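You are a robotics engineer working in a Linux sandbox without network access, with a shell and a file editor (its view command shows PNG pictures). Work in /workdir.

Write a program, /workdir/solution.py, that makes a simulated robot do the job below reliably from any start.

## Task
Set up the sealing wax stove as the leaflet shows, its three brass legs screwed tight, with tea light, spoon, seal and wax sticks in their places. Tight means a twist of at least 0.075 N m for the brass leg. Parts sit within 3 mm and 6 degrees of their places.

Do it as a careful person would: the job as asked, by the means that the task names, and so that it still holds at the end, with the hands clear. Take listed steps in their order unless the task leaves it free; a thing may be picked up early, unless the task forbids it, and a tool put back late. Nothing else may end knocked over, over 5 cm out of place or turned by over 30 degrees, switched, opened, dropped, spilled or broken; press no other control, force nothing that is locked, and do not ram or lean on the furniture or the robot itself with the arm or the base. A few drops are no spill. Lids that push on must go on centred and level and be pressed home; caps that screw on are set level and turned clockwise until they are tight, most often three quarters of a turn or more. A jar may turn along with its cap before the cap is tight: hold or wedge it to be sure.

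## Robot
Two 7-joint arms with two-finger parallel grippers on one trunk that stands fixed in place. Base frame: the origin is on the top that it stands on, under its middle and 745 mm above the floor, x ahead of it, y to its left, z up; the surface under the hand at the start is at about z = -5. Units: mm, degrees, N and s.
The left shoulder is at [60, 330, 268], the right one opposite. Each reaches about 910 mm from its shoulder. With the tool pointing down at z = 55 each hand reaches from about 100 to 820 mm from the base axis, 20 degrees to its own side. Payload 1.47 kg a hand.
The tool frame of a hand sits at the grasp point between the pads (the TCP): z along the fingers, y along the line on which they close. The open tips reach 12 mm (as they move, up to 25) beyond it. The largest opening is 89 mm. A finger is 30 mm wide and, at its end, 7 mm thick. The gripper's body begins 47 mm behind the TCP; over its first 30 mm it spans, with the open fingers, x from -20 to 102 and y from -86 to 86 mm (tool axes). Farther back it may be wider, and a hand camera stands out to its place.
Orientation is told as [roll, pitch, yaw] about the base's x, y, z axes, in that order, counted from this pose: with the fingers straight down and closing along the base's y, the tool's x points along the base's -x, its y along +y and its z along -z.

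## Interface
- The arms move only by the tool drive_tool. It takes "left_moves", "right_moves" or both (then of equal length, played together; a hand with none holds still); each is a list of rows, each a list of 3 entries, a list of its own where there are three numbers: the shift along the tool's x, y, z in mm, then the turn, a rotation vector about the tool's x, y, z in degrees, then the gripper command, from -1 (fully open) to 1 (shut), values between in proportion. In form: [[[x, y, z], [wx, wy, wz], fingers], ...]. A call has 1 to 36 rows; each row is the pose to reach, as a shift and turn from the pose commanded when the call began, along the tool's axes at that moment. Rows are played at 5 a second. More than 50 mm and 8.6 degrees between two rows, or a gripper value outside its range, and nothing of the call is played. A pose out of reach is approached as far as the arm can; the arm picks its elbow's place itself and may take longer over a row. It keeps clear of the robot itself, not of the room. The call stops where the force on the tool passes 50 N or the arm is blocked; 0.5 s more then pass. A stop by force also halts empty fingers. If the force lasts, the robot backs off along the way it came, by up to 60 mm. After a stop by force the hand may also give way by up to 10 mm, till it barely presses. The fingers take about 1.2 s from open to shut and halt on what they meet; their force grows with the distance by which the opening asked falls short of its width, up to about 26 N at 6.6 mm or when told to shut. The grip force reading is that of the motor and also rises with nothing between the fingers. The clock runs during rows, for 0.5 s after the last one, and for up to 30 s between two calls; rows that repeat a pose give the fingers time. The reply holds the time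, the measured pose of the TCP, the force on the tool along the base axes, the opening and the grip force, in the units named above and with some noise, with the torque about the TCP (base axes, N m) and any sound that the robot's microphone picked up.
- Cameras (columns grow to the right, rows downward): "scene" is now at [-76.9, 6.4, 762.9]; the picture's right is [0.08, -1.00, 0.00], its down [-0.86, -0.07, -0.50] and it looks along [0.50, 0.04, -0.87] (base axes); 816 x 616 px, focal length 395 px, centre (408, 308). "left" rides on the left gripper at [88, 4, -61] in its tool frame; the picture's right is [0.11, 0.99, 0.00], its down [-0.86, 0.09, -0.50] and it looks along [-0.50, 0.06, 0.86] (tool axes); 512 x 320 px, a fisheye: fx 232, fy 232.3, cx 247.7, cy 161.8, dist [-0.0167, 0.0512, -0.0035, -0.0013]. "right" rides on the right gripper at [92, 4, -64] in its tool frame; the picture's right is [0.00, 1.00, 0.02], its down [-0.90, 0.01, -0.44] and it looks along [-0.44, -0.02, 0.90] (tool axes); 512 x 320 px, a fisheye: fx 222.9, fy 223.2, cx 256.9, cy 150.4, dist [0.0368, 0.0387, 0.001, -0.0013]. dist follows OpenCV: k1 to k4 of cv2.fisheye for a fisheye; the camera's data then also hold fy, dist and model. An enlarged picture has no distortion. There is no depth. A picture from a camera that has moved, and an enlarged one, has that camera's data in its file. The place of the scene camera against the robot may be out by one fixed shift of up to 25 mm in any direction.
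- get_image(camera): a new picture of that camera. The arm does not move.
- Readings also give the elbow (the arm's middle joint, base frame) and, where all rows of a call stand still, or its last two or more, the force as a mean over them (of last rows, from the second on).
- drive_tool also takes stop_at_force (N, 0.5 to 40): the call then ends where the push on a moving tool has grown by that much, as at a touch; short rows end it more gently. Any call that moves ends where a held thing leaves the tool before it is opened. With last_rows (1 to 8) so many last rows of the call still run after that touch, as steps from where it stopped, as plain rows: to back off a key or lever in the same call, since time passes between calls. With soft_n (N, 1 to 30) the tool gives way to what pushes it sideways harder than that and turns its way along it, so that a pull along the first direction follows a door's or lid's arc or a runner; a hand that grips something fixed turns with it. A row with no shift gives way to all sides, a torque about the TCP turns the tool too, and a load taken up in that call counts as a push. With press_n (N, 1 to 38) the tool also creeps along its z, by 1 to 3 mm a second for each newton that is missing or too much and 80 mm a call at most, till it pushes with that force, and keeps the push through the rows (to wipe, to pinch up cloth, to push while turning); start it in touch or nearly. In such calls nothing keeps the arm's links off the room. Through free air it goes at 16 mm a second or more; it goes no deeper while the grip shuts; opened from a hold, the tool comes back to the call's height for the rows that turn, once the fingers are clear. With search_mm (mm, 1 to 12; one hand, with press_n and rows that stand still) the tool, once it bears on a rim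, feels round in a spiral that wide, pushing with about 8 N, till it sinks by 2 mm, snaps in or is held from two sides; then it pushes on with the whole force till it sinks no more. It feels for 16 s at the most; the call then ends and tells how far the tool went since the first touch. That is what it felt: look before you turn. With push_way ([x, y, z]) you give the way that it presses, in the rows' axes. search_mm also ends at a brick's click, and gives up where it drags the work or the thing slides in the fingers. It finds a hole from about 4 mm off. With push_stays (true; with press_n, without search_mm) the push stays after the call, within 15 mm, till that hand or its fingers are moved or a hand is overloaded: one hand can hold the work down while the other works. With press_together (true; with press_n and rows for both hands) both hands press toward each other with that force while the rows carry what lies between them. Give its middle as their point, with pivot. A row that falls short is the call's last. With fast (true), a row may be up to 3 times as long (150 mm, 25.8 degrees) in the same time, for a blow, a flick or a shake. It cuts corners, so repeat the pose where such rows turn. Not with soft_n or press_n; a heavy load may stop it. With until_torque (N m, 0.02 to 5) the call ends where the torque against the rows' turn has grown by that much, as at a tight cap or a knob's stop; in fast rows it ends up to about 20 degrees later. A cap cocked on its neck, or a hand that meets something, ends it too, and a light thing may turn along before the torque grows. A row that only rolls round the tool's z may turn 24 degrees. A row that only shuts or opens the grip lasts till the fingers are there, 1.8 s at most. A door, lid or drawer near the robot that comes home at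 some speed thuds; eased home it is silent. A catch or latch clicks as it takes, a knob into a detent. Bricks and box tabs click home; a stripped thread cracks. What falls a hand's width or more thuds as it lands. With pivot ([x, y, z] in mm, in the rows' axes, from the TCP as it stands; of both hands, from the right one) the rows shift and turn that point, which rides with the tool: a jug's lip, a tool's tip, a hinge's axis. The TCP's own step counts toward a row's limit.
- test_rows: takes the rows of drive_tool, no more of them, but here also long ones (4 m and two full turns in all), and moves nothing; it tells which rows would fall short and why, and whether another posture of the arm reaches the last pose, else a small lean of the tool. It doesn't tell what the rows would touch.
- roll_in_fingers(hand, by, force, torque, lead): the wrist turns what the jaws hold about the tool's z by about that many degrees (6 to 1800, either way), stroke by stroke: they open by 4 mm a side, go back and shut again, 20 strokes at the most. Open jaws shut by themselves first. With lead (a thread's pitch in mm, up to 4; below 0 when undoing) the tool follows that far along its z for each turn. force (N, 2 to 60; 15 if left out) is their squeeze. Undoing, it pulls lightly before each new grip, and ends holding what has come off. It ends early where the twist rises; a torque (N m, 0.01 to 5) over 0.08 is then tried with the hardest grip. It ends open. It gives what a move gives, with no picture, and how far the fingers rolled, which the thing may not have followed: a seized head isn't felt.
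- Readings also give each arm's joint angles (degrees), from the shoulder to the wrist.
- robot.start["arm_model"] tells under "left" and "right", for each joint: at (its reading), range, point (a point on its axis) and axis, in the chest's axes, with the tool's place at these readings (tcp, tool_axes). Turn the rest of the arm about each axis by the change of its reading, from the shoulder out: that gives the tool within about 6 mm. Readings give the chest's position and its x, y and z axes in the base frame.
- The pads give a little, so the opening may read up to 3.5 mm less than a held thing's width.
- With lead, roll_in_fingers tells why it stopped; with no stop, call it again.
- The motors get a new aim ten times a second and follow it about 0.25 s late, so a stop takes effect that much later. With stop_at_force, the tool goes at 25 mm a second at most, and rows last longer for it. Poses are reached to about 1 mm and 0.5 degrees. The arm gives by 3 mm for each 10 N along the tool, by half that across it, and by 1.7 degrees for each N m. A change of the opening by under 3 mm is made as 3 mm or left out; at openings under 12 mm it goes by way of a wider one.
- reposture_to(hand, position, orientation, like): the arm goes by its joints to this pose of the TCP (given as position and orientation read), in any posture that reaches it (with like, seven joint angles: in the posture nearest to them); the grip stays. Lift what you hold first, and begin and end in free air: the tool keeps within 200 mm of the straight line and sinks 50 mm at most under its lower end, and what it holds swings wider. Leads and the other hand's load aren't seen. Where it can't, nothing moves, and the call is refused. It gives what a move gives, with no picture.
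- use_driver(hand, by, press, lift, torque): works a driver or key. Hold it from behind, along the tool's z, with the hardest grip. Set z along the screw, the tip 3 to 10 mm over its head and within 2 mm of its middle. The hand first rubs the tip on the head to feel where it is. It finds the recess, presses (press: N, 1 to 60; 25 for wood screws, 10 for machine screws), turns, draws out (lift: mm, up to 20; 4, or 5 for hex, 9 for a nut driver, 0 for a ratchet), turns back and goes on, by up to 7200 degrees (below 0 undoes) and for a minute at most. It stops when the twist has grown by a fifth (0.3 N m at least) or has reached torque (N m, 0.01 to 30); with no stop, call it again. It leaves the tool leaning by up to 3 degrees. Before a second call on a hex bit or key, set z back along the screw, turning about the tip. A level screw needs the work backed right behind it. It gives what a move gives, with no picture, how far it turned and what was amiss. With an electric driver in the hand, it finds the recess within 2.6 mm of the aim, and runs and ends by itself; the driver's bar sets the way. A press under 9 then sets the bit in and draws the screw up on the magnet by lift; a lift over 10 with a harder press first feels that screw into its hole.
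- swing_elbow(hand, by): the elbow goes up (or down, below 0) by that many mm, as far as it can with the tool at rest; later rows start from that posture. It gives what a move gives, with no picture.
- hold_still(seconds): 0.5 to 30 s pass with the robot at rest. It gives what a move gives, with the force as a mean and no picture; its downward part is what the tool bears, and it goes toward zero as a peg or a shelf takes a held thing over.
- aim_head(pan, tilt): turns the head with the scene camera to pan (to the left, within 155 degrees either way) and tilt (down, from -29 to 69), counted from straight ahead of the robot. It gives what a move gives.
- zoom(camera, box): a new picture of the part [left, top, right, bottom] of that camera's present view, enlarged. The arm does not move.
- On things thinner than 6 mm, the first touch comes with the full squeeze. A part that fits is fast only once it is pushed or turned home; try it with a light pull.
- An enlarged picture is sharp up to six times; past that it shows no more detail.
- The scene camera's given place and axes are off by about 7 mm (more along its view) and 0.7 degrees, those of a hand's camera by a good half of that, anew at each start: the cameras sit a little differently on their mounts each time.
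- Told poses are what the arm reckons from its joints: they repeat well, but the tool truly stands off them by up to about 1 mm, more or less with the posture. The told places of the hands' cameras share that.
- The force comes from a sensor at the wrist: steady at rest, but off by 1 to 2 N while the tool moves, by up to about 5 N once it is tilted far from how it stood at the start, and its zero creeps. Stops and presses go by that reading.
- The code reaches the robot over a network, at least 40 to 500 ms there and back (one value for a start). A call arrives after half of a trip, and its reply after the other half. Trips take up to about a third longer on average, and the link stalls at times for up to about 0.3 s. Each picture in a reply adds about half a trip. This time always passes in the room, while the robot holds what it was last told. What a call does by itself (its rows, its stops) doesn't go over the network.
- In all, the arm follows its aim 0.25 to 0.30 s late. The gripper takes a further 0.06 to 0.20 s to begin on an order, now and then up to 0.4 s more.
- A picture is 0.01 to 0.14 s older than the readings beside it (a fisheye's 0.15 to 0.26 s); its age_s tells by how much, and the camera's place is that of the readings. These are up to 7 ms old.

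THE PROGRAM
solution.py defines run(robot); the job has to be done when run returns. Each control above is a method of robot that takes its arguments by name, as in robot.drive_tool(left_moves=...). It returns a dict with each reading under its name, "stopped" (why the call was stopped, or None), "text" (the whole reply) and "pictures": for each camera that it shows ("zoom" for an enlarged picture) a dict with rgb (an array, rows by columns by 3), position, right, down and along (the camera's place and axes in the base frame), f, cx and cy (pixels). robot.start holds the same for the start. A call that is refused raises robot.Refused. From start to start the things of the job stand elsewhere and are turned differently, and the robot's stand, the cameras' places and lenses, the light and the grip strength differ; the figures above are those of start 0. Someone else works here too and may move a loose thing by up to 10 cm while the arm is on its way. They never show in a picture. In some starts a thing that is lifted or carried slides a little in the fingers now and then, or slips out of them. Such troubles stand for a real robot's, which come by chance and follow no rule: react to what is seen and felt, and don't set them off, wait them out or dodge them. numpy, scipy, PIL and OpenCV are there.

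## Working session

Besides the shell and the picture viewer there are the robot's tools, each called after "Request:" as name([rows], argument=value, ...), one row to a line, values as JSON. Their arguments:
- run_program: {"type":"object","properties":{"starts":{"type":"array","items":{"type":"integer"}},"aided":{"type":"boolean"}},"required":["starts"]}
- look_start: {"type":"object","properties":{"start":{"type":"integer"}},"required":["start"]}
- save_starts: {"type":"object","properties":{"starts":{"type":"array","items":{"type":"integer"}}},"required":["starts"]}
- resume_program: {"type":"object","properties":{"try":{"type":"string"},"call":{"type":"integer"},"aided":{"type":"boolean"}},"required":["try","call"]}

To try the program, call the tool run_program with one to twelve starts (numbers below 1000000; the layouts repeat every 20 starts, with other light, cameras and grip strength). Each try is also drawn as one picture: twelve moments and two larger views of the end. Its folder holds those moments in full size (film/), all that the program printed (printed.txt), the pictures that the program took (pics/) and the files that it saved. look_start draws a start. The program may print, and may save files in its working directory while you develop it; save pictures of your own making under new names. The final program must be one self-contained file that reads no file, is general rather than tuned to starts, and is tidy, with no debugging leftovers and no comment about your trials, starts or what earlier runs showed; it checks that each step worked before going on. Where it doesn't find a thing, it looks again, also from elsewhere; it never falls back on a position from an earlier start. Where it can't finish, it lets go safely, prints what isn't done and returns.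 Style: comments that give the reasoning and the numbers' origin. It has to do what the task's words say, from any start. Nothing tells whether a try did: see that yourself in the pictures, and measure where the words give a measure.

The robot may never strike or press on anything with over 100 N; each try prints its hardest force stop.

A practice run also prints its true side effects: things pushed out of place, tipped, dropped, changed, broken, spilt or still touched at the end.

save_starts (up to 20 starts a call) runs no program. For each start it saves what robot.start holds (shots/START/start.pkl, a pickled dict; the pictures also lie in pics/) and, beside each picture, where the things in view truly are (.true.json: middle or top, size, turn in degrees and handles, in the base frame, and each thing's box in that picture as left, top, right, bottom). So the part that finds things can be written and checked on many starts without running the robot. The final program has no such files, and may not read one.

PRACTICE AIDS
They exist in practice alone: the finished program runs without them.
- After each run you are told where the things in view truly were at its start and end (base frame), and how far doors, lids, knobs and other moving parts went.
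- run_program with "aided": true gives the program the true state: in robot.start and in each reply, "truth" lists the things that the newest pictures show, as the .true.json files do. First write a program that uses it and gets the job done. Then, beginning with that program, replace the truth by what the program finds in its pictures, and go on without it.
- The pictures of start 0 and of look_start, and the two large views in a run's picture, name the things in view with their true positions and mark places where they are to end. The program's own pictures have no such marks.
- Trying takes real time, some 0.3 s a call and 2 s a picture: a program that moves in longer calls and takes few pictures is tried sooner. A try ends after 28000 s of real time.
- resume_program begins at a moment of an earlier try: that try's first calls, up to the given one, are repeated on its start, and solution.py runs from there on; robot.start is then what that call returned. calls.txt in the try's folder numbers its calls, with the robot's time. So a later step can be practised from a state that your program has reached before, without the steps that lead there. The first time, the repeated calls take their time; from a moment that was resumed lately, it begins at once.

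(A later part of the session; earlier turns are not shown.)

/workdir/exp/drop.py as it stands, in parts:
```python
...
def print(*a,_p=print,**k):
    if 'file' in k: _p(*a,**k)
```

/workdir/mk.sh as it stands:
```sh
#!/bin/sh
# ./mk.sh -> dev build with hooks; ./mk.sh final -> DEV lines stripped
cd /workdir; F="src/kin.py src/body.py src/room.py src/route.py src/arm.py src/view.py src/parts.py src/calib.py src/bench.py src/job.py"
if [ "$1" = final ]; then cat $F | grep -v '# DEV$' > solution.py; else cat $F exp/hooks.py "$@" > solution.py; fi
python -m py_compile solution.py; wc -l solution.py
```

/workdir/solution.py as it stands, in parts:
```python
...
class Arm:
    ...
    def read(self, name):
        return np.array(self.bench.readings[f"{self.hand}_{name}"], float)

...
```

```bash
cd /workdir && cat src/body.py src/room.py src/calib.py
```

```text
# ---- The robot's shape ----

def beads(a, b, radius, gap=None):
    """Spheres [x, y, z, radius] in a row from a to b."""
    a, b = np.array(a, float), np.array(b, float)
    n = int(np.ceil(np.linalg.norm(b - a) / (gap or radius))) + 1
    return as_spheres(np.linspace(a, b, n), radius)


def as_spheres(points, radius=0.0):
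    points = np.asarray(points, float)
    return np.concatenate([points, np.full_like(points[..., :1], radius)], -1)


# The right arm at zero as spheres round its shoulder, by link; the left arm is its mirror image. The joints' places
# are those of arm_model, the radii and the housings that bulge to one side were measured in the scene picture.
LINK_SPHERES = {
    0: np.r_[beads((0, 0, -215), (0, 0, 0), 50), beads((0, 40, 0), (0, 90, 0), 52)],
    1: np.r_[beads((0, 100, 40), (0, 95, 90), 44), beads((0, 60, 110), (0, 0, 125), 50), [[0, 0, 175, 48]]],
    2: beads((10, 0, 215), (52, 0, 293), 50),
    3: np.r_[beads((52, -40, 293), (52, -90, 293), 50), beads((30, -95, 320), (-25, -92, 385), 44),
             beads((-25, -45, 385), (-25, 0, 385), 48), [[-25, 0, 440, 44]]],
    4: np.r_[beads((-25, 0, 490), (-25, -5, 535), 42), beads((-25, -45, 560), (-25, -65, 635), 40)],
    5: np.r_[beads((-25, 0, 635), (-101, 0, 635), 44), [[-101, 0, 670, 42]]],
}


WIDE = 88.7  # the largest opening


def tip_reach(opening):
    """How far the finger tips stand beyond the TCP: they swing on 55 mm links, 12 mm when open, 25 at most."""
    return np.sqrt(55.0**2 - (opening / 2 - 9) ** 2) - 29.9


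@lru_cache(200)
def hand_spheres(opening):
    """The gripper as spheres in the tool frame: finger plates with their ribs, knuckles, body and camera."""
    tip, half = tip_reach(opening), opening / 2
    side = [beads((-12.5, half + 3.5, z), (12.5, half + 3.5, z), 3.5, 6.3) for z in (tip - 3.5, tip - 9)]
    side += [beads((x, half + 3.5, tip - 15), (x, half + 3.5, tip - 38), 3.5, 6) for x in (-12.5, 12.5)]
    side += [beads((0, half + 7, tip - 14), (0, half + 7, tip - 36), 7)]
    side += [beads((x, half + 12, tip - 47), (x, half + 26, tip - 61), 11) for x in (-6, 6)]
    side += [[[0, 42 + 0.7 * half, -55 - 0.3 * half, 15], [0, 45 + 0.3 * half, -80, 14]]]
    side += [beads((x, 8, -60), (x, 36, -60), 14) for x in (-7, 7)] + [[[0, 26, -80, 29], [0, 18, -108, 36]]]
    side = np.concatenate(side + [beads((-42, 6, -90), (-42, 6, -110), 17)])  # the box on the gripper's back
    middle = [beads((0, 0, -135), (0, 0, -185), 41), [[0, -44, -157, 14], [0, 44, -157, 14]],
              [[96, 3, -75, 25]], beads((40, 0, -108), (80, 3, -85), 10, 16)]
    return np.concatenate([side, side * [1, -1, 1, 1]] + middle)


def carried(moves, spheres):
    """Spheres (n, 4) moved by each of the transforms (..., 4, 4)."""
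    centres = spheres[:, :3] @ np.swapaxes(moves[..., :3, :3], -1, -2) + moves[..., None, :3, 3]
    return np.concatenate([centres, np.broadcast_to(spheres[:, 3:], centres.shape[:-1] + (1,))], -1)


def arm_spheres(chain, q, first=0):
    moves = chain.links(q)
    mirror, shoulder = [1, chain.axis[0][2], 1, 1], np.r_[chain.point[0], 0]
    return np.concatenate([carried(moves[i], s * mirror + shoulder) for i, s in LINK_SPHERES.items() if i >= first], -2)


# ---- What the arms have to keep off ----

class Solid:
    """A box, or with round_=True a cylinder along z, that lies between two corners in some frame."""

    def __init__(self, frame, low, high, round_=False):
        low, high = np.array(low, float), np.array(high, float)
        self.frame, self.half, self.round = frame @ pose((low + high) / 2), (high - low) / 2, round_
        self.extent = np.abs(self.frame[:3, :3]) @ self.half
        self.top = self.frame[2, 3] + self.extent[2]

    def distance(self, points):
        local = (points - self.frame[:3, 3]) @ self.frame[:3, :3]
        if self.round:
            out = np.stack([np.hypot(local[..., 0], local[..., 1]), np.abs(local[..., 2])], -1) - self.half[1:]
        else:
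            out = np.abs(local) - self.half
        return np.linalg.norm(np.maximum(out, 0), axis=-1) + np.minimum(out.max(-1), 0)


def drum(frame, radius, bottom, top, at=(0, 0)):
    return Solid(frame, (at[0] - radius, at[1] - radius, bottom), (at[0] + radius, at[1] + radius, top), True)


FAR = 40.0  # more room than this counts as free


def gaps(spheres, solids, far=FAR):
    """For each sphere (..., 4), its distance to the nearest solid, or far at most."""
    flat = spheres.reshape(-1, 4)
    least = np.full(len(flat), far)
    low, high = (flat[:, :3] - flat[:, 3:] - far).T.copy(), (flat[:, :3] + flat[:, 3:] + far).T.copy()
    lowest, highest = low.min(1, initial=np.inf), high.max(1, initial=-np.inf)
    for solid in solids:
        a, b = solid.frame[:3, 3] - solid.extent, solid.frame[:3, 3] + solid.extent
        if (lowest > b).any() or (highest < a).any():
            continue
        near = np.flatnonzero(((low < b[:, None]) & (high > a[:, None])).all(0))
        if len(near):
            least[near] = np.minimum(least[near], solid.distance(flat[near, :3]) - flat[near, 3])
    return least.reshape(spheres.shape[:-1])


def sphere_gap(a, b):
    """The least distance between two sets of spheres, (..., n, 4) and (..., m, 4)."""
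    a, b = a.astype(np.float32), b.astype(np.float32)
    p, q = a[..., :3], b[..., :3]
    square = (p * p).sum(-1)[..., None] + (q * q).sum(-1)[..., None, :] - 2 * p @ np.swapaxes(q, -1, -2)
    return (np.sqrt(np.abs(square)) - a[..., 3:] - b[..., None, :, 3]).min((-1, -2))


# The robot's fixed parts, as the hand cameras show them: the camera mast's foot, neck, cross block and leaning
# pole, the head, and the flanges at the arms' feet.
MAST = [
    drum(pose(), 56, -15, 58), drum(pose(), 36, 58, 90), Solid(pose(), (-128, -30, 88), (78, 30, 112)),
    drum(pose((-12, 0, 110), rot(Y, -14)), 22, 0, 680), Solid(pose(), (-220, -70, 700), (-50, 70, 840)),
]
FEET = [drum(pose(), 64, -15, 14, (60, y)) for y in (-330, 330)]
# What drive_tool keeps the hands off, as test_rows tells it: the mast, and the arms' columns, which narrow at the foot.
TRUNK = MAST + [drum(pose(), radius, bottom, 320, (60, y))
                for radius, bottom in ((54, 0), (64, 45)) for y in (-330, 330)]


def trunk_room(tools):
    """The room between the trunk and a hand, which drive_tool counts as wide open and with a ball round its TCP."""
    shape = hand_spheres(WIDE)
    return gaps(carried(tools, np.r_[shape[shape[:, 3] > 8], [[0, 0, 0, 30]]]), TRUNK).min(-1)


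def walls(board):
    """The corner of the room in which the bench stands, round the middle of the project board's top.

    The side wall is 615 mm to its right, the back wall 370 mm behind it, with a shelf high up. The leaflet leans
    back by 30 degrees from about 172 mm behind, or a little nearer; it may stand further to either side.
    """
    leaflet = board @ pose((0, 172, -12), rot(X, -28))
    return [
        Solid(board, (612, -2000, -100), (900, 600, 2000)), Solid(board, (-2000, 365, -100), (900, 600, 2000)),
        Solid(board, (-700, 120, 620), (900, 600, 2000)),
        Solid(leaflet, (-300, 0, -100), (300, 200, 50)), Solid(leaflet, (-300, -5, 50), (300, 200, 305)),
    ]


# ---- Calibrating the cameras on the base ----

def sized(frame, scale):
    return frame @ np.diag([scale, scale, scale, 1])


USUAL_SCALE = 0.96
MAT_TINT = (-0.48, 0, -0.15)  # the logarithms of the mat's red and blue against the marble's, at equal green
USUAL_TOP = 28.0  # the bench lies at about z = -5, the board is 12 mm thick and the base 22


def guess_white(view):
    """A first white for a view's camera, whatever its cast: the least red colour in the picture is the mat's."""
    colours = np.log(cv2.blur(view.plain, (5, 5))).reshape(-1, 3)
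    tints = (colours - colours[:, 1:2])[colours[:, 1] > np.log(35)]
    mat = np.median(tints[tints[:, 0] <= np.percentile(tints[:, 0], 2)], 0)
    view.camera.white = np.log(170) + mat - MAT_TINT
    view.balance()


def rough_base(view):
    """The base's frame, to a few centimetres, from the outline of the green board in a scene picture."""
    guess_white(view)
    green = (likeness(view.colours, MATERIALS["mat"]) > 0.7).astype(np.uint8)
    pixels = np.argwhere(cv2.morphologyEx(green, cv2.MORPH_OPEN, np.ones((5, 5))))[:, ::-1]
    points = view.on_level(pixels, USUAL_TOP - 22)[:, :2]
    if len(points) < 2000:
        raise Trouble("the green board is not in view")
    points = points[np.linalg.norm(points - np.median(points, 0), axis=1) < 480]
    (x, y), (a, b), angle = cv2.minAreaRect(points.astype(np.float32))
    yaw = wrap(angle + 90 * (a > b), 180) - 90  # its length runs to the robot's right
    return pose((x, y, USUAL_TOP), rot(Z, yaw)) @ pose((0, -20, 0))


def seek_base(base, view, guess, turn):
    """The pose in which the base's edges show best, near a guess and within turn degrees of it."""
    shifts = np.array(list(product(range(-100, 101, 4), range(-120, 121, 4), [0])))
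    tried = []
    for yaw in range(-turn, turn + 1, 2):
        at = guess @ pose(axes=rot(Z, yaw))
        ratings = rate(base, view, at, shifts, 6) + rate(base, view, at, shifts, 3)
        tried.append((ratings.max(), shifted(at, shifts[ratings.argmax()])))
    return fit(base, [view], max(tried, key=first)[1], (20, 20, 0.01, 0.01, 0.01, 5), reaches=(10, 8))


def spot_base(view, guess):
    """The base's frame as one view shows it, near a guess; its marble also sets that camera's white."""
    guess_white(view)
    at = seek_base(Base("base", USUAL_SCALE), view, guess, 8)
    marble = apply(at, list(product((-92, -70, -10, 10, 25), (-42, -30, 30, 42), [0])))
    colours = np.log(sample(view.plain, view.project(marble)[None])[0])
    view.camera.white = np.median(colours - colours[:, 1:2], 0) + np.percentile(colours[:, 1], 80)
    view.balance()
    return at


def calibrate(hand_views, scene_views, guess, top=None):
    """Fit the base's frame and scale together with the mounts of the cameras; gives (frame, scale).

    A hand camera's mount shows in views with the hand turned different ways. Only its place along the fingers does
    not: that needs top, the height of the base as the fingers felt it.
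    """
    base, board = Base("base", 1), Board("board", 1)
    views = hand_views + scene_views
    cameras = list({view.camera: None for view in views})
    spotted = [spot_base(view, guess) for view in views]
    start = pose(np.median([at[:3, 3] for at in spotted[:len(hand_views)]], 0), spotted[0][:3, :3])
    start[2, 3] = start[2, 3] if top is None else top
    scene = scene_views[-1]
    scene_shift = scene.camera.mount[:3, 3] + (start - spotted[-1])[:3, 3] @ scene.told[:3, :3]

    def frame_and_scale(x):
        return shifted(start @ pose(axes=rot(Z, x[3])), x[:3]), USUAL_SCALE + x[4] / 100

    def arrange(x):
        at = sized(*frame_and_scale(x))
        mounts, strays = np.split(x[5:], [6 * len(cameras)])
        for camera, mount in zip(cameras, mounts.reshape(-1, 6)):
            camera.mount = pose(mount[:3] + scene_shift * (camera is scene.camera), from_rotvec(mount[3:]))
        return ([(base, view, shifted(at, stray)) for view, stray in zip(hand_views, strays.reshape(-1, 3))]
                + [(thing, view, at) for view in scene_views for thing in (base, board)])

    # The spreads are the errors that the robot's description gives, the arm's own stray in each posture last.
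    spread = ([20, 20, 6 if top is None else 0.01, 3, 4] + [3, 3, 3, 0.3, 0.3, 0.3] * (len(cameras) - 1)
              + [15, 15, 15, 0.6, 0.6, 0.6] + [0.4] * 3 * len(hand_views))
    x = align(arrange, spread, (14, 10, 7, 5, 3, 2, 1.5, 1.5))
    if min(rate(thing, view, at, [0, 0, 0], 1.0, [])[0] for thing, view, at in arrange(x) if thing is base) < 0.35:
        raise Trouble("the base does not show clearly")
    return frame_and_scale(x)
```

```bash
cd /workdir && cat src/view.py
```

```text
# ---- Seeing edges and fitting shapes to them ----

# A colour is (log red/green, log blue/green, log lightness), counted from the marble's white. Each material spans a
# range of these, in light and in the hand's shadow; brass also mirrors the green mat.
MATERIALS = {
    "brass": [(-0.75, 0.42), (-3.0, -0.7), (-3.0, 1.0)],
    "copper": [(0.38, 0.62), (-1.1, -0.35), (-2.2, 0.5)],
    "red wax": [(0.55, 2.0), (-0.5, 0.2), (-2.2, 0.2)],
    "blue wax": [(-0.9, 0.0), (0.17, 1.2), (-2.2, 0.2)],
    "white": [(-0.07, 0.07), (-0.16, 0.08), (-1.2, 0.6)],
    "dark wood": [(0.11, 0.36), (-0.36, 0.0), (-2.2, -0.6)],
    "light wood": [(0.17, 0.34), (-0.6, -0.22), (-1.6, 0.0)],
    "mat": [(-0.8, -0.22), (-0.4, 0.05), (-2.5, -0.3)],
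    "any": [(-np.inf, np.inf)] * 3,
}
MATERIALS = {name: np.array(ranges, np.float32) for name, ranges in MATERIALS.items()}


def likeness(colours, material):
    """1 for colours within the material's range, falling off softly outside it."""
    beyond = np.maximum(np.maximum(material[..., 0] - colours, colours - material[..., 1]), 0)
    return np.exp(-(beyond**2) @ np.float32([0.08, 0.13, 0.25]) ** -2)


def edginess(inner, outer, material):
    """From 0 to 1, how much two colours look like the inside and the outside of an edge of that material."""
    step = np.sqrt((inner - outer) ** 2 @ np.float32([1, 1, 0.3]))
    match = (0.2 + 0.8 * likeness(inner, material)) * (1 - 0.55 * likeness(outer, material))
    return step / (step + 0.15) * np.where(np.isinf(material[..., 0, 0]), 0.85, match)


class Camera:
    """What is found out about a camera: how it truly sits against its told pose, and what white looks like to it."""

    def __init__(self, name, picture):
        self.name, self.lens = name, picture
        self.mount = np.eye(4)
        self.white = np.full(3, np.log(170))

    def box(self, told, centre, radius):
        """The box in the plain picture that holds a ball, with the camera at the told pose."""
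        middle = apply(inv(told @ self.mount), centre)
        local = middle + radius * rot(middle, np.arange(0, 360, 30)) @ unit(np.cross(middle, Y))
        flat = local[:, :2] / np.maximum(local[:, 2:], 1.0)
        if self.lens.get("model") == "fisheye":
            tangent = np.linalg.norm(flat, axis=1, keepdims=True)
            angle = np.arctan(tangent)
            flat = flat / tangent * angle * np.polyval(np.r_[self.lens["dist"][::-1], 1], angle**2)
        pixels = flat * self.lens["f"] + [self.lens["cx"], self.lens["cy"]]
        size = np.array(self.lens["rgb"].shape[1::-1])
        span = np.clip(np.ptp(pixels, axis=0), 104, size)  # a smaller box would be enlarged past its sharpness
        low = np.clip((pixels.min(0) + pixels.max(0) - span) / 2, 0, size - span)
        return [int(v) for v in np.r_[low, low + span]]


class View:
    """A picture without distortion, with its camera's told pose and the spheres of the arms that may hide things."""

    def __init__(self, picture, camera, arms=np.zeros((0, 4))):
        self.rgb, self.camera, self.arms = picture["rgb"], camera, arms
        self.f, self.centre = picture["f"], np.array([picture["cx"], picture["cy"]]) - 0.5
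        self.told = camera_pose(picture)
        self.plain = cv2.GaussianBlur(self.rgb.astype(np.float32), (0, 0), 0.8) + 6  # the offset quiets dark grain
        self.balance()

    def balance(self):
        """Logarithms make a colour's ratios the same in light and in shadow."""
        r, g, b = cv2.split(np.log(self.plain) - self.camera.white.astype(np.float32))
        self.colours = cv2.merge([r - g, b - g, np.maximum(np.maximum(r, g), b)])

    @property
    def pose(self):
        return self.told @ self.camera.mount

    @property
    def eye(self):
        return self.pose[:3, 3]

    def project(self, points):
        t = self.pose
        local = (np.asarray(points, float) - t[:3, 3]) @ t[:3, :3]
        return self.centre + self.f * local[..., :2] / np.maximum(local[..., 2:], 1.0)

    def on_level(self, pixels, height):
        flat = (np.asarray(pixels, float) - self.centre) / self.f
        rays = np.concatenate([flat, np.ones_like(flat[..., :1])], -1) @ self.pose[:3, :3].T
        return self.eye + rays * (height - self.eye[2]) / np.minimum(rays[..., 2:], -1e-3)

    def inside(self, pixels, border=2):
        return ((pixels >= border) & (pixels < np.array(self.rgb.shape[1::-1]) - 1 - border)).all(-1)

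    def scale(self, point):
        """Pixels to the millimetre at a point."""
        return self.f / max((point - self.eye) @ self.pose[:3, 2], 10)

    def sees(self, points, solids=()):
        """Which points lie in the picture with no arm and none of the solids in front of them."""
        return self.inside(self.project(points), 4) & in_sight(self.eye, points, self.arms, solids)

    def edges(self, pixels, inward, materials, reach):
        """The best edge within reach of each pixel, along its normal: (pixels, edginess).

        The materials pick the edge. The plain colours then place it, as logarithms would shift a blurred edge
        toward its darker side.
        """
        def across(image, half):
            return sample(image, pixels[:, None] + inward[:, None] * np.linspace(-half, half, 4 * half + 1)[:, None])

        reach = int(np.clip(reach, 2, 90))
        offsets = np.linspace(-reach, reach, 4 * reach + 1)
        colours = across(self.colours, reach + 2)
        values = edginess(colours[:, 8:], colours[:, :-8], materials[:, None])
        best = (values * (1 - 0.4 * (offsets / reach) ** 2)).argmax(1)
        pixels = pixels + inward * offsets[best, None]
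        plain = across(self.plain, 4)
        profile = np.einsum("nmc,nc->nm", plain, plain[:, -4:].mean(1) - plain[:, :4].mean(1))
        rise = np.maximum(profile[:, 2:] - profile[:, :-2], 1e-3) ** 3
        pixels = pixels + inward * (rise @ np.linspace(-3.5, 3.5, 15) / rise.sum(1))[:, None]
        return pixels, values[np.arange(len(best)), best]


def in_sight(eye, points, spheres, solids=()):
    """Which points have neither a sphere nor a solid between them and the eye."""
    rays, centres = points - eye, spheres[:, :3] - eye
    ahead = unit(rays) @ centres.T
    along = np.clip(ahead, 0, np.linalg.norm(rays, axis=1)[:, None])
    covered = (centres**2).sum(1) - 2 * along * ahead + along**2 < spheres[:, 3] ** 2
    covered &= np.linalg.norm(centres, axis=1) > spheres[:, 3] + 20  # not by the camera's own housing
    steps = np.r_[2:30:2, 30:130:5, 130:900:15]
    probes = points[:, None] - unit(rays)[:, None] * steps[steps < np.linalg.norm(rays[0]) * 0.8][:, None]
    return ~covered.any(1) & (gaps(as_spheres(probes), solids, 1.0) > 0).all(1)


def sample(image, pixels):
    """The image's values at pixels (n, m, 2), between the pixel centres too."""
    return cv2.remap(image, pixels.astype(np.float32), None, cv2.INTER_LINEAR, borderMode=cv2.BORDER_REPLICATE)


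def camera_pose(picture):
    axes = np.array([picture["right"], picture["down"], picture["along"]]).T
    return pose(picture["position"], Rotation.from_matrix(axes).as_matrix())


def outline(thing, view, at, count):
    """The edges that the view would show of a thing at a pose: (its own points, inward normals, materials).

    They are the border of its convex pieces taken together, and the whole border of each mark and hole.
    """
    figures, (pieces, marks, holes) = [], thing.figures(view, at)
    for material, points in pieces + marks + holes:
        pixels = view.project(apply(at, points))
        k = cv2.convexHull(pixels.astype(np.float32), returnPoints=False)[:, 0]
        k = np.r_[k, k[0]]
        sides = np.diff(pixels[k], axis=0) + 1e-9
        way = np.r_[0, np.cumsum(np.linalg.norm(sides, axis=1))]
        figures.append((material, points[k], pixels[k[:-1]], unit(sides) @ [[0, 1], [-1, 0]], way))
    spacing = sum(figure[4][-1] for figure in figures) / count
    found = []
    for i, (material, points, _, inward, way) in enumerate(figures):
        stops = np.arange(spacing / 2, way[-1], spacing)
        points = np.stack([np.interp(stops, way, column) for column in points.T], 1)
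        pixels, keep = view.project(apply(at, points)), np.ones(len(stops), bool)
        for j, (_, _, corners, normals, _) in enumerate(figures[:len(pieces)]):
            if j != i < len(pieces):
                keep &= (pixels @ normals.T - (corners * normals).sum(1)).min(1) < -1
        sign = 1 if i < len(figures) - len(holes) else -1
        found.append((points[keep], sign * inward[np.searchsorted(way, stops[keep]) - 1],
                      np.tile(MATERIALS[material], (keep.sum(), 1, 1))))
    return [np.concatenate(column) for column in zip(*found)]


def rate(thing, view, at, shifts, slack, solids=None):
    """How well the thing's edges show, give or take slack mm, at a pose moved by each of the shifts.

    Given solids, edges that they or the arms hide count only a little against it.
    """
    points, inward, materials = outline(thing, view, at, 70 if np.size(shifts) > 3 else thing.detail)
    points = apply(at, points)
    seen = np.ones(len(points), bool) if solids is None else view.sees(points, solids)
    pixels = view.project(points + np.reshape(shifts, (-1, 1, 3)))
    step = inward * max(slack * view.scale(points[0]), 2.0)
    values = edginess(sample(view.colours, pixels + step), sample(view.colours, pixels - step), materials)
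    return (values * view.inside(pixels)) @ seen / (0.8 * seen.sum() + 0.2 * len(seen))


def align(arrange, spread, reaches, solids=()):
    """Find the numbers x, about spread from zero, for which the edges of things best meet those in the pictures.

    arrange(x) gives a list of (thing, view, pose). Each round looks for edges within the next reach (mm) and takes
    a few Gauss-Newton steps in which stray edges count ever less.
    """
    x, spread = np.zeros(len(spread)), np.array(spread, float)
    for reach in reaches:
        sightings = []
        for thing, view, at in arrange(x):
            points, inward, materials = outline(thing, view, at, thing.detail)
            world = apply(at, points)
            scale = view.scale(world.mean(0))
            pixels, values = view.edges(view.project(world), inward, materials, reach * scale)
            weights = np.sqrt(np.clip(2 * values - 0.16, 0, 1) * view.sees(world, solids))
            sightings.append((points, pixels, inward / max(0.6, reach * scale / 5), weights))
        trust = np.concatenate([sighting[3] for sighting in sightings])

        def misfits(numbers):
            return np.concatenate([((view.project(apply(at, points)) - pixels) * inward).sum(1) for
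                                   (_, view, at), (points, pixels, inward, _) in zip(arrange(numbers), sightings)])

        slope = np.array([misfits(x + nudge) - misfits(x - nudge) for nudge in np.eye(len(x)) * 0.005]).T * 100
        for _ in range(4):
            now = misfits(x)
            weights = 0.4 * trust / np.sqrt(1 + now**2)  # neighbouring edge points err together, hence the 0.4
            x = x - np.linalg.lstsq(np.r_[slope * weights[:, None], np.diag(1 / spread)],
                                    np.r_[now * weights, x / spread], rcond=None)[0]
    arrange(x)
    return x


def fit(thing, views, at, spread, solids=(), reaches=(4, 2.5, 1.5, 1), axes=np.eye(3)):
    """The thing's pose near at; spread tells how far it may shift along and turn about the axes.

    An arm stands a little off its told pose, differently in each posture, so each of several views may stray.
    """
    def moved(x):
        middle = apply(at, thing.middle)
        return pose(middle + axes @ x[:3], from_rotvec(axes @ x[3:6])) @ shifted(at, -middle)

    def arrange(x):
        return [(thing, view, shifted(moved(x), view.told[:3, :2] @ stray))
                for view, stray in zip(views, x[6:].reshape(-1, 2))]

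    strays = [0.4 if len(views) > 1 else 0.001] * 2 * len(views)
    return moved(align(arrange, list(spread) + strays, reaches, solids))
```

```bash
cd /workdir && cat src/parts.py
```

```text
# ---- The kit's parts, and finding them in pictures ----

def lathe(*profile, at=(0, 0, 0), axes=np.eye(3)):
    """Points of a convex turned shape, from (radius, height) pairs."""
    return np.concatenate([rot(Z, np.arange(0, 360, 6)) @ [r, 0, z] for r, z in profile]) @ axes.T + at


def block(x, y, bottom, top, corner, at=(0, 0, 0)):
    """Points of a box with half sides x and y and rounded upright edges."""
    arcs = lathe((corner, bottom), (corner, top))
    return arcs + np.sign(arcs) * [x - corner, y - corner, 0] + at


ALONG_X = rot(Y, 90)  # lays a shape's z axis along x
UPRIGHT, LYING, OVERTURNED = rot(Y, [0, -90, 180])  # lying, a thing has its x axis up


class Thing:
    """A part of the kit in its own frame: the origin is the middle of its underside, z points up when it is seated.

    All sizes were measured in hand camera pictures of the largest kit; a kit's parts all share one scale.
    """
    pieces, marks, holes = [], [], []  # (material, points) of its convex pieces, and of figures on its surface
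    unseen = np.zeros((0, 3))  # more points of its shape, which give no reliable edge
    bulk = []  # (low corner, high corner, round) of the solids that hold it
    balls = None  # spheres that hold it
    heart = (0, 0, 0)  # a point in the first piece, whose colour gives the thing away
    heart_share = 0.4  # how much of the picture round the heart has that colour at least
    sure = 0.5  # the rating of its edges that chance does not reach
    rests = [UPRIGHT]  # its axes in each way in which it is looked for on a floor
    vague_rests = []  # more of them, in which it takes two views to tell it from other things
    stands = [UPRIGHT]  # its axes in each way in which it can be set down, from upright on
    period = 0  # the turn about z after which it looks the same; 0 if round
    most_slant, spins = 160, [0]  # how far its z may lean when it lies on others, and turns about z worth trying then
    width = 0  # between the fingers
    entry = 0  # how far above its seat it first meets the seat's rim or pins
    detail = 160  # edge points in a fit
    spills = False  # whether it has to be carried level
    swivel = 0  # how many degrees it may swing sideways between the pads

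    def __init__(self, name, scale):
        self.name, self.scale = name, scale
        self.pieces, self.marks, self.holes = ([(material, points * scale) for material, points in figures]
                                               for figures in (self.pieces, self.marks, self.holes))
        self.points = np.concatenate([points for _, points in self.pieces] + [self.unseen * scale])
        self.middle = (self.points.min(0) + self.points.max(0)) / 2
        self.radius = np.linalg.norm(self.points - self.middle, axis=1).max()
        self.heart, self.width, self.entry = np.multiply(self.heart, scale), self.width * scale, self.entry * scale
        self.pose = None  # where it was last seen
        self.seat = None  # where it belongs
        self.not_at = []  # where a close look showed that it is not
        self.misses = []  # the tool's poses just before picks that failed
        self.lost_at = None  # where it was when it last went missing
        self.parked_at = None  # the roomy spot on which it was last set down
        self.setbacks = 0
        self.done = False

    @property
    def centre(self):
        return apply(self.pose, self.middle)

    @property
    def upright(self):
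        return self.pose[2, 2] > 0.9

    @property
    def parked(self):
        return self.parked_at is not None and np.linalg.norm(self.centre - self.parked_at) < 10

    def spheres(self):
        return self.balls * self.scale

    def solids(self):
        return [Solid(self.pose, np.multiply(low, self.scale), np.multiply(high, self.scale), round_)
                for low, high, round_ in self.bulk]

    def resting(self, axes):
        """Its pose with these axes on a floor at the origin."""
        return pose(-Z * (self.points @ axes[2]).min(), axes)

    def facing(self, view, at):
        """From 1 where the view shows it from its top to -1 from its underside."""
        return unit(view.eye - apply(at, self.middle)) @ at[:3, 2]

    def figures(self, view, at):
        """The pieces, marks and holes that show in the view."""
        return self.pieces, self.marks * int(self.facing(view, at) > 0.3), self.holes

    def plausible(self, view, at):
        """Whether an outline that fits one view is worth a closer look."""
        return True

    def verified(self, views, at, solids):
        """For an outline that fits close views, the pose the right way up, or None if it belongs to something else."""
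        return at

    def turns(self):
        """The turns about z that leave it alike."""
        return [pose(axes=axes) for axes in rot(Z, np.arange(0, 360, self.period or 15))]

    def clasp(self, point, axes, depth, aside=0.0, pitch=0.0, width=None):
        """(tool pose, width) with the point between the pads, depth mm behind their tips and aside of their middle."""
        width = width or self.width
        at = pose(np.multiply(point, self.scale), axes @ rot(Y, pitch))
        return at @ pose((-aside, 0, depth - tip_reach(width))), width

    def holds(self):
        """(cost, tool pose in its frame, width, fit for seating) for each way to hold it, short of its turns."""
        raise NotImplementedError

    def pinch(self, point, axes, beyond, pitch):
        """A clasp in which the pads' lowest corner ends only so far beyond the point, as a floor lies close below."""
        lean = np.radians(pitch)
        aside = np.clip(-32 * lean, beyond - 16, 16 - beyond)
        return self.clasp(point, axes, (beyond - (16 - abs(aside)) * abs(np.sin(lean))) / np.cos(lean), aside, pitch)

    def side_holds(self, heights, length):
        """Holds on a long thing that lies; a pitched hand need not come down quite level to stand it up."""
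        for flip, pitch, height, short in product((0, 180), (-60, -45, -28, -14, 0, 14, 28, 45, 60), heights, (0, 2)):
            hold = self.pinch((0, 0, height), LYING @ rot(Z, flip), self.width / 2 - 1.5 - short, pitch)
            yield abs(height - heights[0]) + 8 * short + 0.5 * abs(pitch), *hold, False
        # By its ends, with the pads' corners, where something is close along its side.
        for flip, side, pitch, depth in product((90, 270), (0, -1, 1), (0, 20, 38, 55), (3.5, 1.5)):
            hold = self.clasp((0, 0, length / 2), LYING @ rot(Z, flip), depth, 11.5 * side, -pitch * side,
                              length * self.scale)
            if side or not pitch:
                yield 95 - 10 * depth + 11 * abs(side) + 0.3 * pitch, *hold, False


class Leg(Thing):
    pieces = [("brass", lathe((7.4, 0), (7.25, 44), (6.4, 45))), ("brass", lathe((2.85, 44), (2.85, 52), (1.6, 54)))]
    marks = [("any", lathe((7.25, 44)))]
    bulk = [((-7.5, -7.5, 0), (7.5, 7.5, 45), True), ((-3, -3, 45), (3, 3, 54), True)]
    balls = beads((0, 0, 6), (0, 0, 47), 8)
    heart, width, entry = (0, 0, 25), 15, 10
    rests = stands = [UPRIGHT, LYING]

    def holds(self):
        yield 0, *self.clasp((0, 0, 20), DOWN, 0), True  # from above, as it has to be turned about the tool's z
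        yield from self.side_holds((28, 20, 36, 41, 12, 5), 54)


class TeaLight(Thing):
    pieces = [("white", lathe((19, 0), (19, 16)))]
    bulk = [((-19, -19, 0), (19, 19, 17), True)]
    balls = as_spheres(rot(Z, range(0, 360, 45)) @ [11, 0, 8], 9)
    heart, sure, width, entry, most_slant = (0, 0, 16), 0.39, 38, 8, 90
    vague_rests = [LYING]
    stands = [UPRIGHT, LYING, OVERTURNED]  # near a floor, the hand can turn it by a quarter turn at a time

    def face(self, view, at, *radii):
        """Circles on the face that is turned to the view."""
        return lathe(*product(radii, [16 * (self.facing(view, at) > 0)])) * self.scale

    def figures(self, view, at):
        if abs(at[2, 2]) > 0.9 and apply(at, self.middle)[2] < self.seat[2, 3]:  # on the mat, which its cup mirrors
            return [("white", self.face(view, at, 19))], [], []
        return [("any", self.points)], [("any", self.face(view, at, 19))] * int(abs(self.facing(view, at)) > 0.3), []

    def plausible(self, view, at):
        """Its empty recess has the same outline, but is darker than the marble round it."""
        around = apply(at, self.middle) + lathe((27, 8)) * self.scale
        inner, outer = (np.median(sample(view.colours, view.project(points[None]))[..., 2])
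                        for points in (self.crest(view, at), around))
        return inner > outer - 0.3

    def crest(self, view, at):
        """Points on its side that is turned up, which is white or tin; the other sides are shaded or mirror the mat."""
        if abs(at[2, 2]) > 0.4:
            return apply(at, self.face(view, at, 8, 12, 16))
        points = apply(at, lathe((19, 5), (19, 11)) * self.scale)
        return points[points[:, 2] > points[:, 2].max() - 4]

    def verified(self, views, at, solids):
        """Both faces are plain; only the wick, a dark speck in the middle, tells the top."""
        white, specks = [], []
        for view in views:
            facing, crest, face = self.facing(view, at), self.crest(view, at), apply(at, self.face(view, at, 8))
            colours = sample(view.colours, view.project(crest[None]))[0]
            white += list(likeness(colours, MATERIALS["white"])[view.sees(crest, solids)])
            if abs(facing) > 0.3 and view.sees(face, solids).all():
                patch = face.mean(0) + np.mgrid[-8:8.1:0.5, -8:8.1:0.5].T @ at[:3, :2].T
                dark = cv2.morphologyEx(sample(view.colours, view.project(patch)), cv2.MORPH_BLACKHAT, np.ones((9, 9)))
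                specks.append((dark[9:-9, 9:-9, 2].max(), facing))
        if not white or np.mean(white) < 0.8 or gaps(as_spheres(apply(at, self.middle)), solids) < -3:
            return None
        on_side = abs(at[2, 2]) < 0.4
        if on_side and rating_of(self, views, at, solids) < 0.48:  # the base's edges can rate almost as high
            return None
        if on_side and (not specks or self.pose is not None and self.parked):
            right = self.pose is None or at[:3, 2] @ self.pose[:3, 2] > 0  # as it was set down
        elif specks:
            speck, facing = min(specks)  # the wick is about 0.5 darker than the wax; grain on the tin makes 0.04
            right = (speck > 0.15) == (facing > 0)
        else:
            return None
        return at if right else at @ pose(2 * self.middle, OVERTURNED)

    def holds(self):
        for aside in (9, -9):  # off centre, so that the fingers pass between the legs
            yield 5 * (aside < 0), *self.clasp((0, 0, 10), DOWN, 0, aside), True
        pitches = (0, -15, 15, -30, 30, -50, 50, -62, 62)
        for (face, way), pitch, z in product(((DOWN, 1), (UPRIGHT, -1)), pitches, (0, 3, 7)):  # from either face
            yield 20 + 0.3 * abs(pitch) + 2 * z, *self.pinch((0, 0, 8 + way * z), face, 5, pitch), False
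        for aside in (9, -9):
            yield 25, *self.clasp((0, 0, 6), UPRIGHT, 0, aside), False
        for flip, pitch, aside in product((0, 180), pitches, (0, -11, 11)):  # on its side
            yield 20 + 0.3 * abs(pitch), *self.clasp((0, 0, 9), LYING @ rot(Z, flip), 3, aside, pitch), False


LEG_PLACES = rot(Z, [180, 60, -60]) @ [35, 0, 0]


class Ring(Thing):
    pieces = [("dark wood", lathe((45, 1.2), (45, 9.3)))]
    holes = [("dark wood", lathe((3.8, 10), at=at)) for at in LEG_PLACES] * 2 + [("dark wood", lathe((17, 10)))]
    unseen = lathe((44, 0), (44, 10), (17, 0), (30, 0))
    bulk = [((-45, -45, 0), (45, 45, 10), True)]
    balls = as_spheres(rot(Z, range(0, 360, 15)) @ [39, 0, 5], 7)
    heart, heart_share, sure, period, width, entry, detail = (0, 0, 10), 0.2, 0.25, 120, 87, 9, 300
    most_slant = 84

    def holds(self):
        for yaw in range(15, 120, 30):  # the jaws measure it 3 mm narrower in these directions, just within their span
            yield 0, *self.clasp((0, 0, 1.5), DOWN @ rot(Z, yaw), 0), True
            for pitch in (-25, 25, -50, 50):  # where it leans steeply on something
                yield 30 + abs(pitch), *self.pinch((0, 0, 6), DOWN @ rot(Z, yaw), 4.5, pitch), False


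class Spoon(Thing):
    pieces = [("copper", np.r_[lathe((21, 11), (21, 13))]), ("copper", lathe((13, 0), (16, 11))),
              ("copper", lathe((1.7, 20), (1.7, 46), at=(0, 0, 17), axes=ALONG_X)),
              ("dark wood", lathe((4.6, 46), (5.5, 47), (5.5, 99), (4.6, 100), at=(0, 0, 17.4), axes=ALONG_X))]
    bulk = [((-21, -21, 0), (21, 21, 13), True), ((20, -2, 12), (46, 2, 19), False),
            ((46, -5.7, 11.7), (100, 5.7, 23), False)]
    balls = np.r_[as_spheres(rot(Z, range(0, 360, 45)) @ [14, 0, 8], 8), beads((25, 0, 17), (95, 0, 17), 6)]
    heart, heart_share, sure, period, width, entry = (0, 0, 12), 0.25, 0.42, 360, 11, 11
    most_slant, spins = 42, range(0, 360, 8)
    spills = True  # wax beads lie in its bowl
    rests = rot(Y, [8, -2, 187])  # on its handle's end, with the handle on a block, or overturned
    stands = rot(Y, [8, -55, -68, 187])  # let go with the bowl down and the handle steeply up, it settles upright

    def holds(self):
        for flip, x, pitch, depth in product((0, 180), (61, 56, 75, 88), (0, -8, 8, -25, 25), (4, 2.5)):
            cost = abs(x - 61) + abs(pitch) + 10 * (4 - depth)
            yield cost, *self.clasp((x, 0, 17.4), DOWN @ rot(Z, flip), depth, -pitch / 2.5, pitch), x < 70
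        for yaw in (0, 30, -30, 180, 150, 210):  # by the flange, where something lies close along the handle
            yield 50, *self.clasp((0, 0, 12), DOWN @ rot(Z, yaw), 5, width=42 * self.scale), False
        rolls, pitches = (-40, -20, 20, 40, 160, 180, 200), (0, -14, 14, -35, 35, -55, 55, -68, 68)
        for roll, flip, x, pitch, beyond in product(rolls, (0, 180), (56, 70, 88), pitches, (4, 2.5)):  # after a fall
            cost = 90 - 10 * beyond + 20 * abs(np.sin(np.radians(roll)))
            yield cost, *self.pinch((x, 0, 17.4), rot(X, roll) @ DOWN @ rot(Z, flip), beyond, pitch), False


class Seal(Thing):
    pieces = [("brass", lathe((12.5, 0.8), (12.5, 9), (6, 12))), ("brass", lathe((6, 11), (6, 22))),
              ("light wood", lathe((8.1, 21.5), (6.5, 33))),
              ("light wood", lathe((6.5, 33), (10.1, 50), (12.2, 61), (12, 64), (10.2, 73), (8.2, 77), (4, 78.4)))]
    unseen = lathe((12, 0))
    bulk = [((-12.5, -12.5, 0), (12.5, 12.5, 78), True)]
    balls = beads((0, 0, 10), (0, 0, 66), 13.5)
    heart, heart_share, sure, width, entry = (0, 0, 6), 0.15, 0.42, 24, 7
    swivel = 8  # it is held by its round knob
    rests = stands = [UPRIGHT, LYING]

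    def holds(self):
        for pitch, depth, aside in product((0, -25, 25, 50), (13, 6), (0, -9, 9)):
            yield 0.5 * abs(pitch) + 13 - depth + abs(aside), *self.clasp((0, 0, 62), DOWN, depth, aside, pitch), True
        yield from self.side_holds((61, 54, 5), 78)


class Stick(Thing):
    bulk = [((-5.5, -5.5, 0), (5.5, 5.5, 80), False)]
    balls = beads((0, 0, 6), (0, 0, 74), 8)
    heart, sure, period, width, entry = (0, 0, 50), 0.42, 90, 11, 15
    rests = stands = [UPRIGHT, LYING]

    def __init__(self, colour, scale):
        self.pieces = [(f"{colour} wax", np.r_[block(5.45, 5.45, 0.9, 79, 1), block(4.6, 4.6, 0, 79.8, 1)])]
        super().__init__(f"{colour} wax stick", scale)

    def holds(self):
        for pitch, depth, aside in product((0, -25, 25, 50), (22, 14, 8), (0, -10, 10)):
            cost = 0.5 * abs(pitch) + 22 - depth + abs(aside)
            yield cost, *self.clasp((0, 0, 80 - depth / 2), DOWN, depth / 2, aside, pitch), True
        yield from self.side_holds((52, 40, 64, 24, 74, 8), 80)


STOVE_PLACE, SEAL_PLACE, STICK_PLACES = np.array([-48, 0, 0]), (78, -28, 0), [(56, 36, 0), (90, 36, 0)]


class Base(Thing):
    """The marble base, counted from the middle of its top; brass rims mark its recesses."""
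    pieces = [("white", block(105, 55, -22, 0, 9))]
    marks = [("brass", lathe((22.25, 0), at=STOVE_PLACE)), ("brass", lathe((15.55, 0), at=SEAL_PLACE))]
    marks += [("brass", block(8.4, 8.4, 0, 0, 1.5, at)) for at in STICK_PLACES]
    marks += [("brass", lathe((2.8, 0), (2.8, 7.5), (1.7, 9.5), at=STOVE_PLACE + at)) for at in LEG_PLACES]
    bulk = [((-105, -55, -22), (105, 55, 0), False), ((35.7, -4.3, 0), (44.3, 4.3, 51), True),
            ((36, -10.3, 51), (44, 10.3, 63.5), False)]
    heart, period, detail = (0, 0, 0), 360, 500


class Board(Thing):
    """The green board with its holders and pegs. Its frame is that of the base, as that stands on it at first."""
    pieces = [("mat", block(330, 160, -22, -22, 1, (0, 20, 0)))]
    bulk = [((-330, -140, -40), (330, 180, -22), False),
            ((155, 55, -22), (205, 105, -8), False), ((265, 65, -22), (275, 95, -8), False)]
    bulk += [((225, y, -22), (305, y + 8.5, -8), False) for y in (-75, -53.5)]
    bulk += [((a, -75, -22), (b, -45, -8), False) for a, b in ((225, 236.5), (249.5, 280.5), (293.5, 305))]
    bulk += [((x - 2.5, -72.5, -22), (x + 2.5, -67.5, -13), True) for x in (-280, -220, -160)]
    bulk += [((-2000, -2000, -200), (2000, 2000, -34), False)]  # the bench top under it


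def alike(thing, a, b):
    """The pose that looks like a and lies nearest to b."""
    spin = a[:3, :3].T @ b[:3, :3]
    angle = np.degrees(np.arctan2(spin[1, 0] - spin[0, 1], spin[0, 0] + spin[1, 1]))
    return a @ pose(axes=rot(Z, np.round(angle / thing.period) * thing.period if thing.period else angle))


def apart(thing, a, b):
    """(mm, degrees) between two poses of a thing."""
    a = alike(thing, a, b)
    return np.linalg.norm(apply(a - b, thing.middle)), np.linalg.norm(rotvec(a[:3, :3].T @ b[:3, :3]))


def levels(points, floors, grow=0.0):
    """The height of the highest floor at each point, with the floors' edges moved out by grow."""
    height = np.full(len(points), -99.0)
    for floor in floors:
        over = floor.distance(np.c_[points[:, :2], np.full(len(points), floor.frame[2, 3])]) < grow
        height = np.maximum(height, np.where(over, floor.top, -99))
    return height


def leans(thing, place, floor, floors):
    """Frames at a place on a floor: a level one and, beside a step, one for a thing that is propped up on the step."""
    around = rot(Z, np.arange(0, 360, 15)) @ X
    rises = np.maximum(levels(place + (thing.radius + 10) * around, floors) - floor.top, 0)
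    slope = rises.max() / (1.7 * thing.radius)  # the step's edge meets it a little short of its end
    if np.linalg.norm(rises @ around) < 1:
        return [pose(place)]
    return [pose(place), pose(place + slope * thing.radius * Z, rot(np.cross(rises @ around, Z), np.degrees(slope)))]


def heart_map(thing, view, scale):
    """For each pixel, how much of the picture round it has the colour of the thing's heart."""
    span = min(np.ptp(thing.pieces[0][1][:, 0]), 60)
    return cv2.blur(likeness(view.colours, MATERIALS[thing.pieces[0][0]]), (int(0.8 * span * scale) + 1,) * 2)


def in_cells(places):
    """The places in groups small enough for a thing's outline to look the same all over each."""
    cells = (places // 50) @ [1, 100, 10000]
    return [places[cells == cell] for cell in np.unique(cells)]


def has_room(thing, at, solids):
    return gaps(carried(shifted(at, 8 * Z), thing.spheres()) * [1, 1, 1, 0], solids).min() > -3


def search(thing, view, floors, solids, count, more_rests=()):
    """The likeliest poses of a thing that rests on one of the floors, as (rating, pose), the best first.

    Wherever the colour of its heart shows, its outline is tried in every way that it can lie; the best are fitted.
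    """
    solids = [solid for solid in solids if solid not in floors]
    scale = view.scale(view.on_level(np.array(view.rgb.shape[1::-1]) / 2, floors[0].top))
    step = max(int(2.5 * scale), 1)
    seeds = np.argwhere(heart_map(thing, view, scale)[::step, ::step] > thing.heart_share)[:, ::-1] * step
    tried = []
    for axes, floor in product([*thing.rests, *more_rests], floors):
        rest = thing.resting(axes)
        heart = apply(rest, thing.heart)
        places = view.on_level(seeds, floor.top + heart[2])
        places = places[(levels(places, floors, -6) <= floor.top) & (levels(places, floors, 6) >= floor.top)]
        period = thing.period if axes[2, 2] > 0.5 else 360
        turns = rot(Z, np.arange(0, period or 1, 6 if period == 360 and thing.radius > 42 else 10))
        for group in in_cells(places):
            middle, group = group.mean(0), group[view.sees(group, solids)]
            for lean, turn in product(leans(thing, middle, floor, floors) if len(group) else [], turns):
                at = lean @ pose(axes=turn) @ shifted(rest, -heart)
                ratings = rate(thing, view, at, group - middle, 2.2)
                tried += [(ratings[i], shifted(at, group[i] - middle)) for i in np.argsort(-ratings)[:2]]
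    fitted = []
    for _, at in distinct(thing, tried, 3 * count + 3, 20):
        for doubt, spread in ((0, (10, 10, 0.1, 0.3, 0.3, 15)), (0.06, (10, 10, 1, 6, 6, 15))):  # flat, or leaning
            at = fit(thing, [view], at, spread, solids, (5, 3, 2, 1))
            if has_room(thing, at, solids) and thing.plausible(view, at):
                fitted.append((rating_of(thing, [view], at, solids, 1.0) - doubt, at))
    return distinct(thing, fitted, 2 * count, 20)


def attitudes(thing):
    """Axes for every slant and turn at which a thing may come to rest on others, some 10 degrees apart."""
    step = 14 if thing.period > 90 else 10
    for slant in range(0, thing.most_slant + 1, step):
        for bearing in np.linspace(0, 360, int(360 / step * np.sin(np.radians(slant))) + 1, endpoint=False):
            yield from rot(Z, bearing) @ rot(Y, slant) @ rot(Z, thing.spins)


def search_perched(thing, views, places, solids):
    """Like search, for a thing that has fallen onto others, with its heart at one of the places.

    Several views are needed here, as no floor tells its height.
    """
    shares = []
    for view in views:
        pixels = view.project(places)
        column, row = (pixels * view.inside(pixels)[:, None]).astype(int).T
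        shares.append(heart_map(thing, view, view.scale(places.mean(0)))[row, column] * (row > 0))
    share = np.minimum(np.median(shares, 0), np.mean(shares, 0)) * (gaps(as_spheres(places), solids) > 2)
    tried = []
    for group, axes in product(in_cells(places[share > max(thing.heart_share, share.max() / 2)]), attitudes(thing)):
        at, shifts, ratings = pose(group.mean(0) - axes @ thing.heart, axes), group - group.mean(0), 0
        for view in views:  # each view narrows the choice for the next
            ratings = ratings + rate(thing, view, at, shifts, 2.5)
            best = np.argsort(-ratings)[:len(shifts) // 4 + 10]
            shifts, ratings = shifts[best], ratings[best]
        tried.append((ratings[0], shifted(at, shifts[0])))
    tried = [(rating, at) for rating, at in sorted(tried, key=first)[-1000:] if has_room(thing, at, solids)]
    fitted = [best_fit(thing, views, [at], (6, 6, 6, 10, 10, 15), solids) for _, at in distinct(thing, tried, 10, 20)]
    return [(rating, at) for rating, at in fitted if has_room(thing, at, solids)]


def distinct(thing, rated, count, degrees):
    """The best few of the (rating, pose) that differ from each other."""
    kept = []
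    for rating, at in sorted(rated, key=first, reverse=True)[:400]:
        if len(kept) < count and not any(np.less(apart(thing, at, b), (10, degrees)).all() for _, b in kept):
            kept.append((rating, at))
    return kept


def rating_of(thing, views, at, solids, slack=0.8):
    return np.mean([rate(thing, view, at, [0, 0, 0], slack, solids)[0] for view in views])


def best_fit(thing, views, starts, spread, solids, axes=np.eye(3)):
    """(rating, pose) of the best fit from several starts, also tried turned about the thing's own axis."""
    def fitted(at):
        at = fit(thing, views, at, spread, solids, (4, 3, 2, 1.2, 0.8), axes)
        return rating_of(thing, views, at, solids), at

    best = max(map(fitted, starts), key=first)
    if thing.period in (90, 120) and spread[5] > 5:
        turned = [best[1] @ pose(axes=axes) for axes in rot(Z, np.arange(6, thing.period - 5, 3))]
        turned.sort(key=lambda at: -rating_of(thing, views, at, solids, 1.2))
        best = max([best, fitted(turned[0]), fitted(turned[2])], key=first)
    return best


def triangulate(thing, views, at, floors, solids):
    """(rating, pose) from several views, given a pose that fits the first but for its height and lean."""
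    middle = apply(at, thing.middle)
    shifts = np.outer(np.arange(-16, 24, 1.5), unit(views[0].eye - middle))
    tried = []
    for lean in product((0, -9, 9), (0, -9, 9), [0]):
        leaning = pose(middle, from_rotvec(lean)) @ shifted(at, -middle)
        ratings = sum(rate(thing, view, leaning, shifts, 1.5) for view in views)
        tried.append((ratings.max(), shifted(leaning, shifts[ratings.argmax()])))
    starts = [at] + [start for _, start in sorted(tried, key=first)[-3:]]
    rating, at = best_fit(thing, views, starts, (8, 8, 8, 8, 8, 15), solids)
    # The floor's height is known better than two views tell it.
    points = apply(at, thing.points)
    above = (points[:, 2] - levels(points, floors)).min()
    if abs(above) < 2.5:
        at = fit(thing, views, shifted(at, -above * Z), (3, 3, 0.01, 0.3, 0.3, 3), solids, (1.5, 1))
    return rating, at
```

```bash
cd /workdir && timeout 550 python sim.py layouts "range(0,20,3)" | cut -c1-200; ./mk.sh final && cp solution.py old/solution_final2.py && awk 'length>120' solution.py | wc -l; grep -n -i -E "DEV|note\(|judge\(|trace\(|truth|open\(|pickle|traceback|\btrial|\bruns?\b.*show" solution.py | head; python -m pyflakes solution.py 2>&1 | head; python - <<'E'
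import ast,builtins,sys
src=open('/workdir/solution.py').read(); t=ast.parse(src)
defined=set(dir(builtins))
for n in ast.walk(t):
    if isinstance(n,(ast.FunctionDef,ast.ClassDef)): defined.add(n.name)
    elif isinstance(n,ast.Name) and isinstance(n.ctx,ast.Store): defined.add(n.id)
    elif isinstance(n,ast.arg): defined.add(n.arg)
    elif isinstance(n,ast.alias): defined.add(n.asname or n.name)
    elif isinstance(n,ast.ExceptHandler) and n.name: defined.add(n.name)
print('undefined',{n.id for n in ast.walk(t) if isinstance(n,ast.Name)}-defined)
used={n.id for n in ast.walk(t) if isinstance(n,ast.Name) and isinstance(n.ctx,ast.Load)}|{n.attr for n in ast.walk(t) if isinstance(n,ast.Attribute)}
print('unused defs',[n.name for n in ast.walk(t) if isinstance(n,(ast.FunctionDef,ast.ClassDef)) and n.name not in used and not n.name.startswith('__')])
E
pgrep -af python | head
```

```text
0 64s n279 room28  legL28>45@83 legL49>45@114 legL26>62@120 spoR2>0@119
3 44s n228 room8 ['brass leg'] legL59>29@75 legR28>62@117 redR25>25@115 bluR24>24@115
6 68s n277 room10 ['brass leg'] legR1>0@95lie legL59>29@75 legR45>45@110 spoR2>0@113 redL0>0@143 bluR24>24@113
9 76s n268 room15 ['seal'] legL59>29@80 legR28>62@123 legR0>0@120lie legR59>29@81 redR24>24@121 bluR24>25@121
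12 62s n330 room8  legL27>28@91lie legL59>29@75 seaL25>25@106 legR60>29@63 legR27>62@118 spoL16>8@116 redR24>25@116 bluR25>25@116
15 67s n294 room14  legL59>29@72 legL45>45@69 legL0>0@121lie legL59>29@74 spoL16>7@113 redR25>25@116 bluR24>24@113
18 62s n283 room13  legL59>29@80 legR28>62@123 legR29>62@121 spoR16>7@149 redR24>25@121 bluR24>24@121
2241 solution.py
0
python3.13: No module named pyflakes
undefined set()
unused defs []
```

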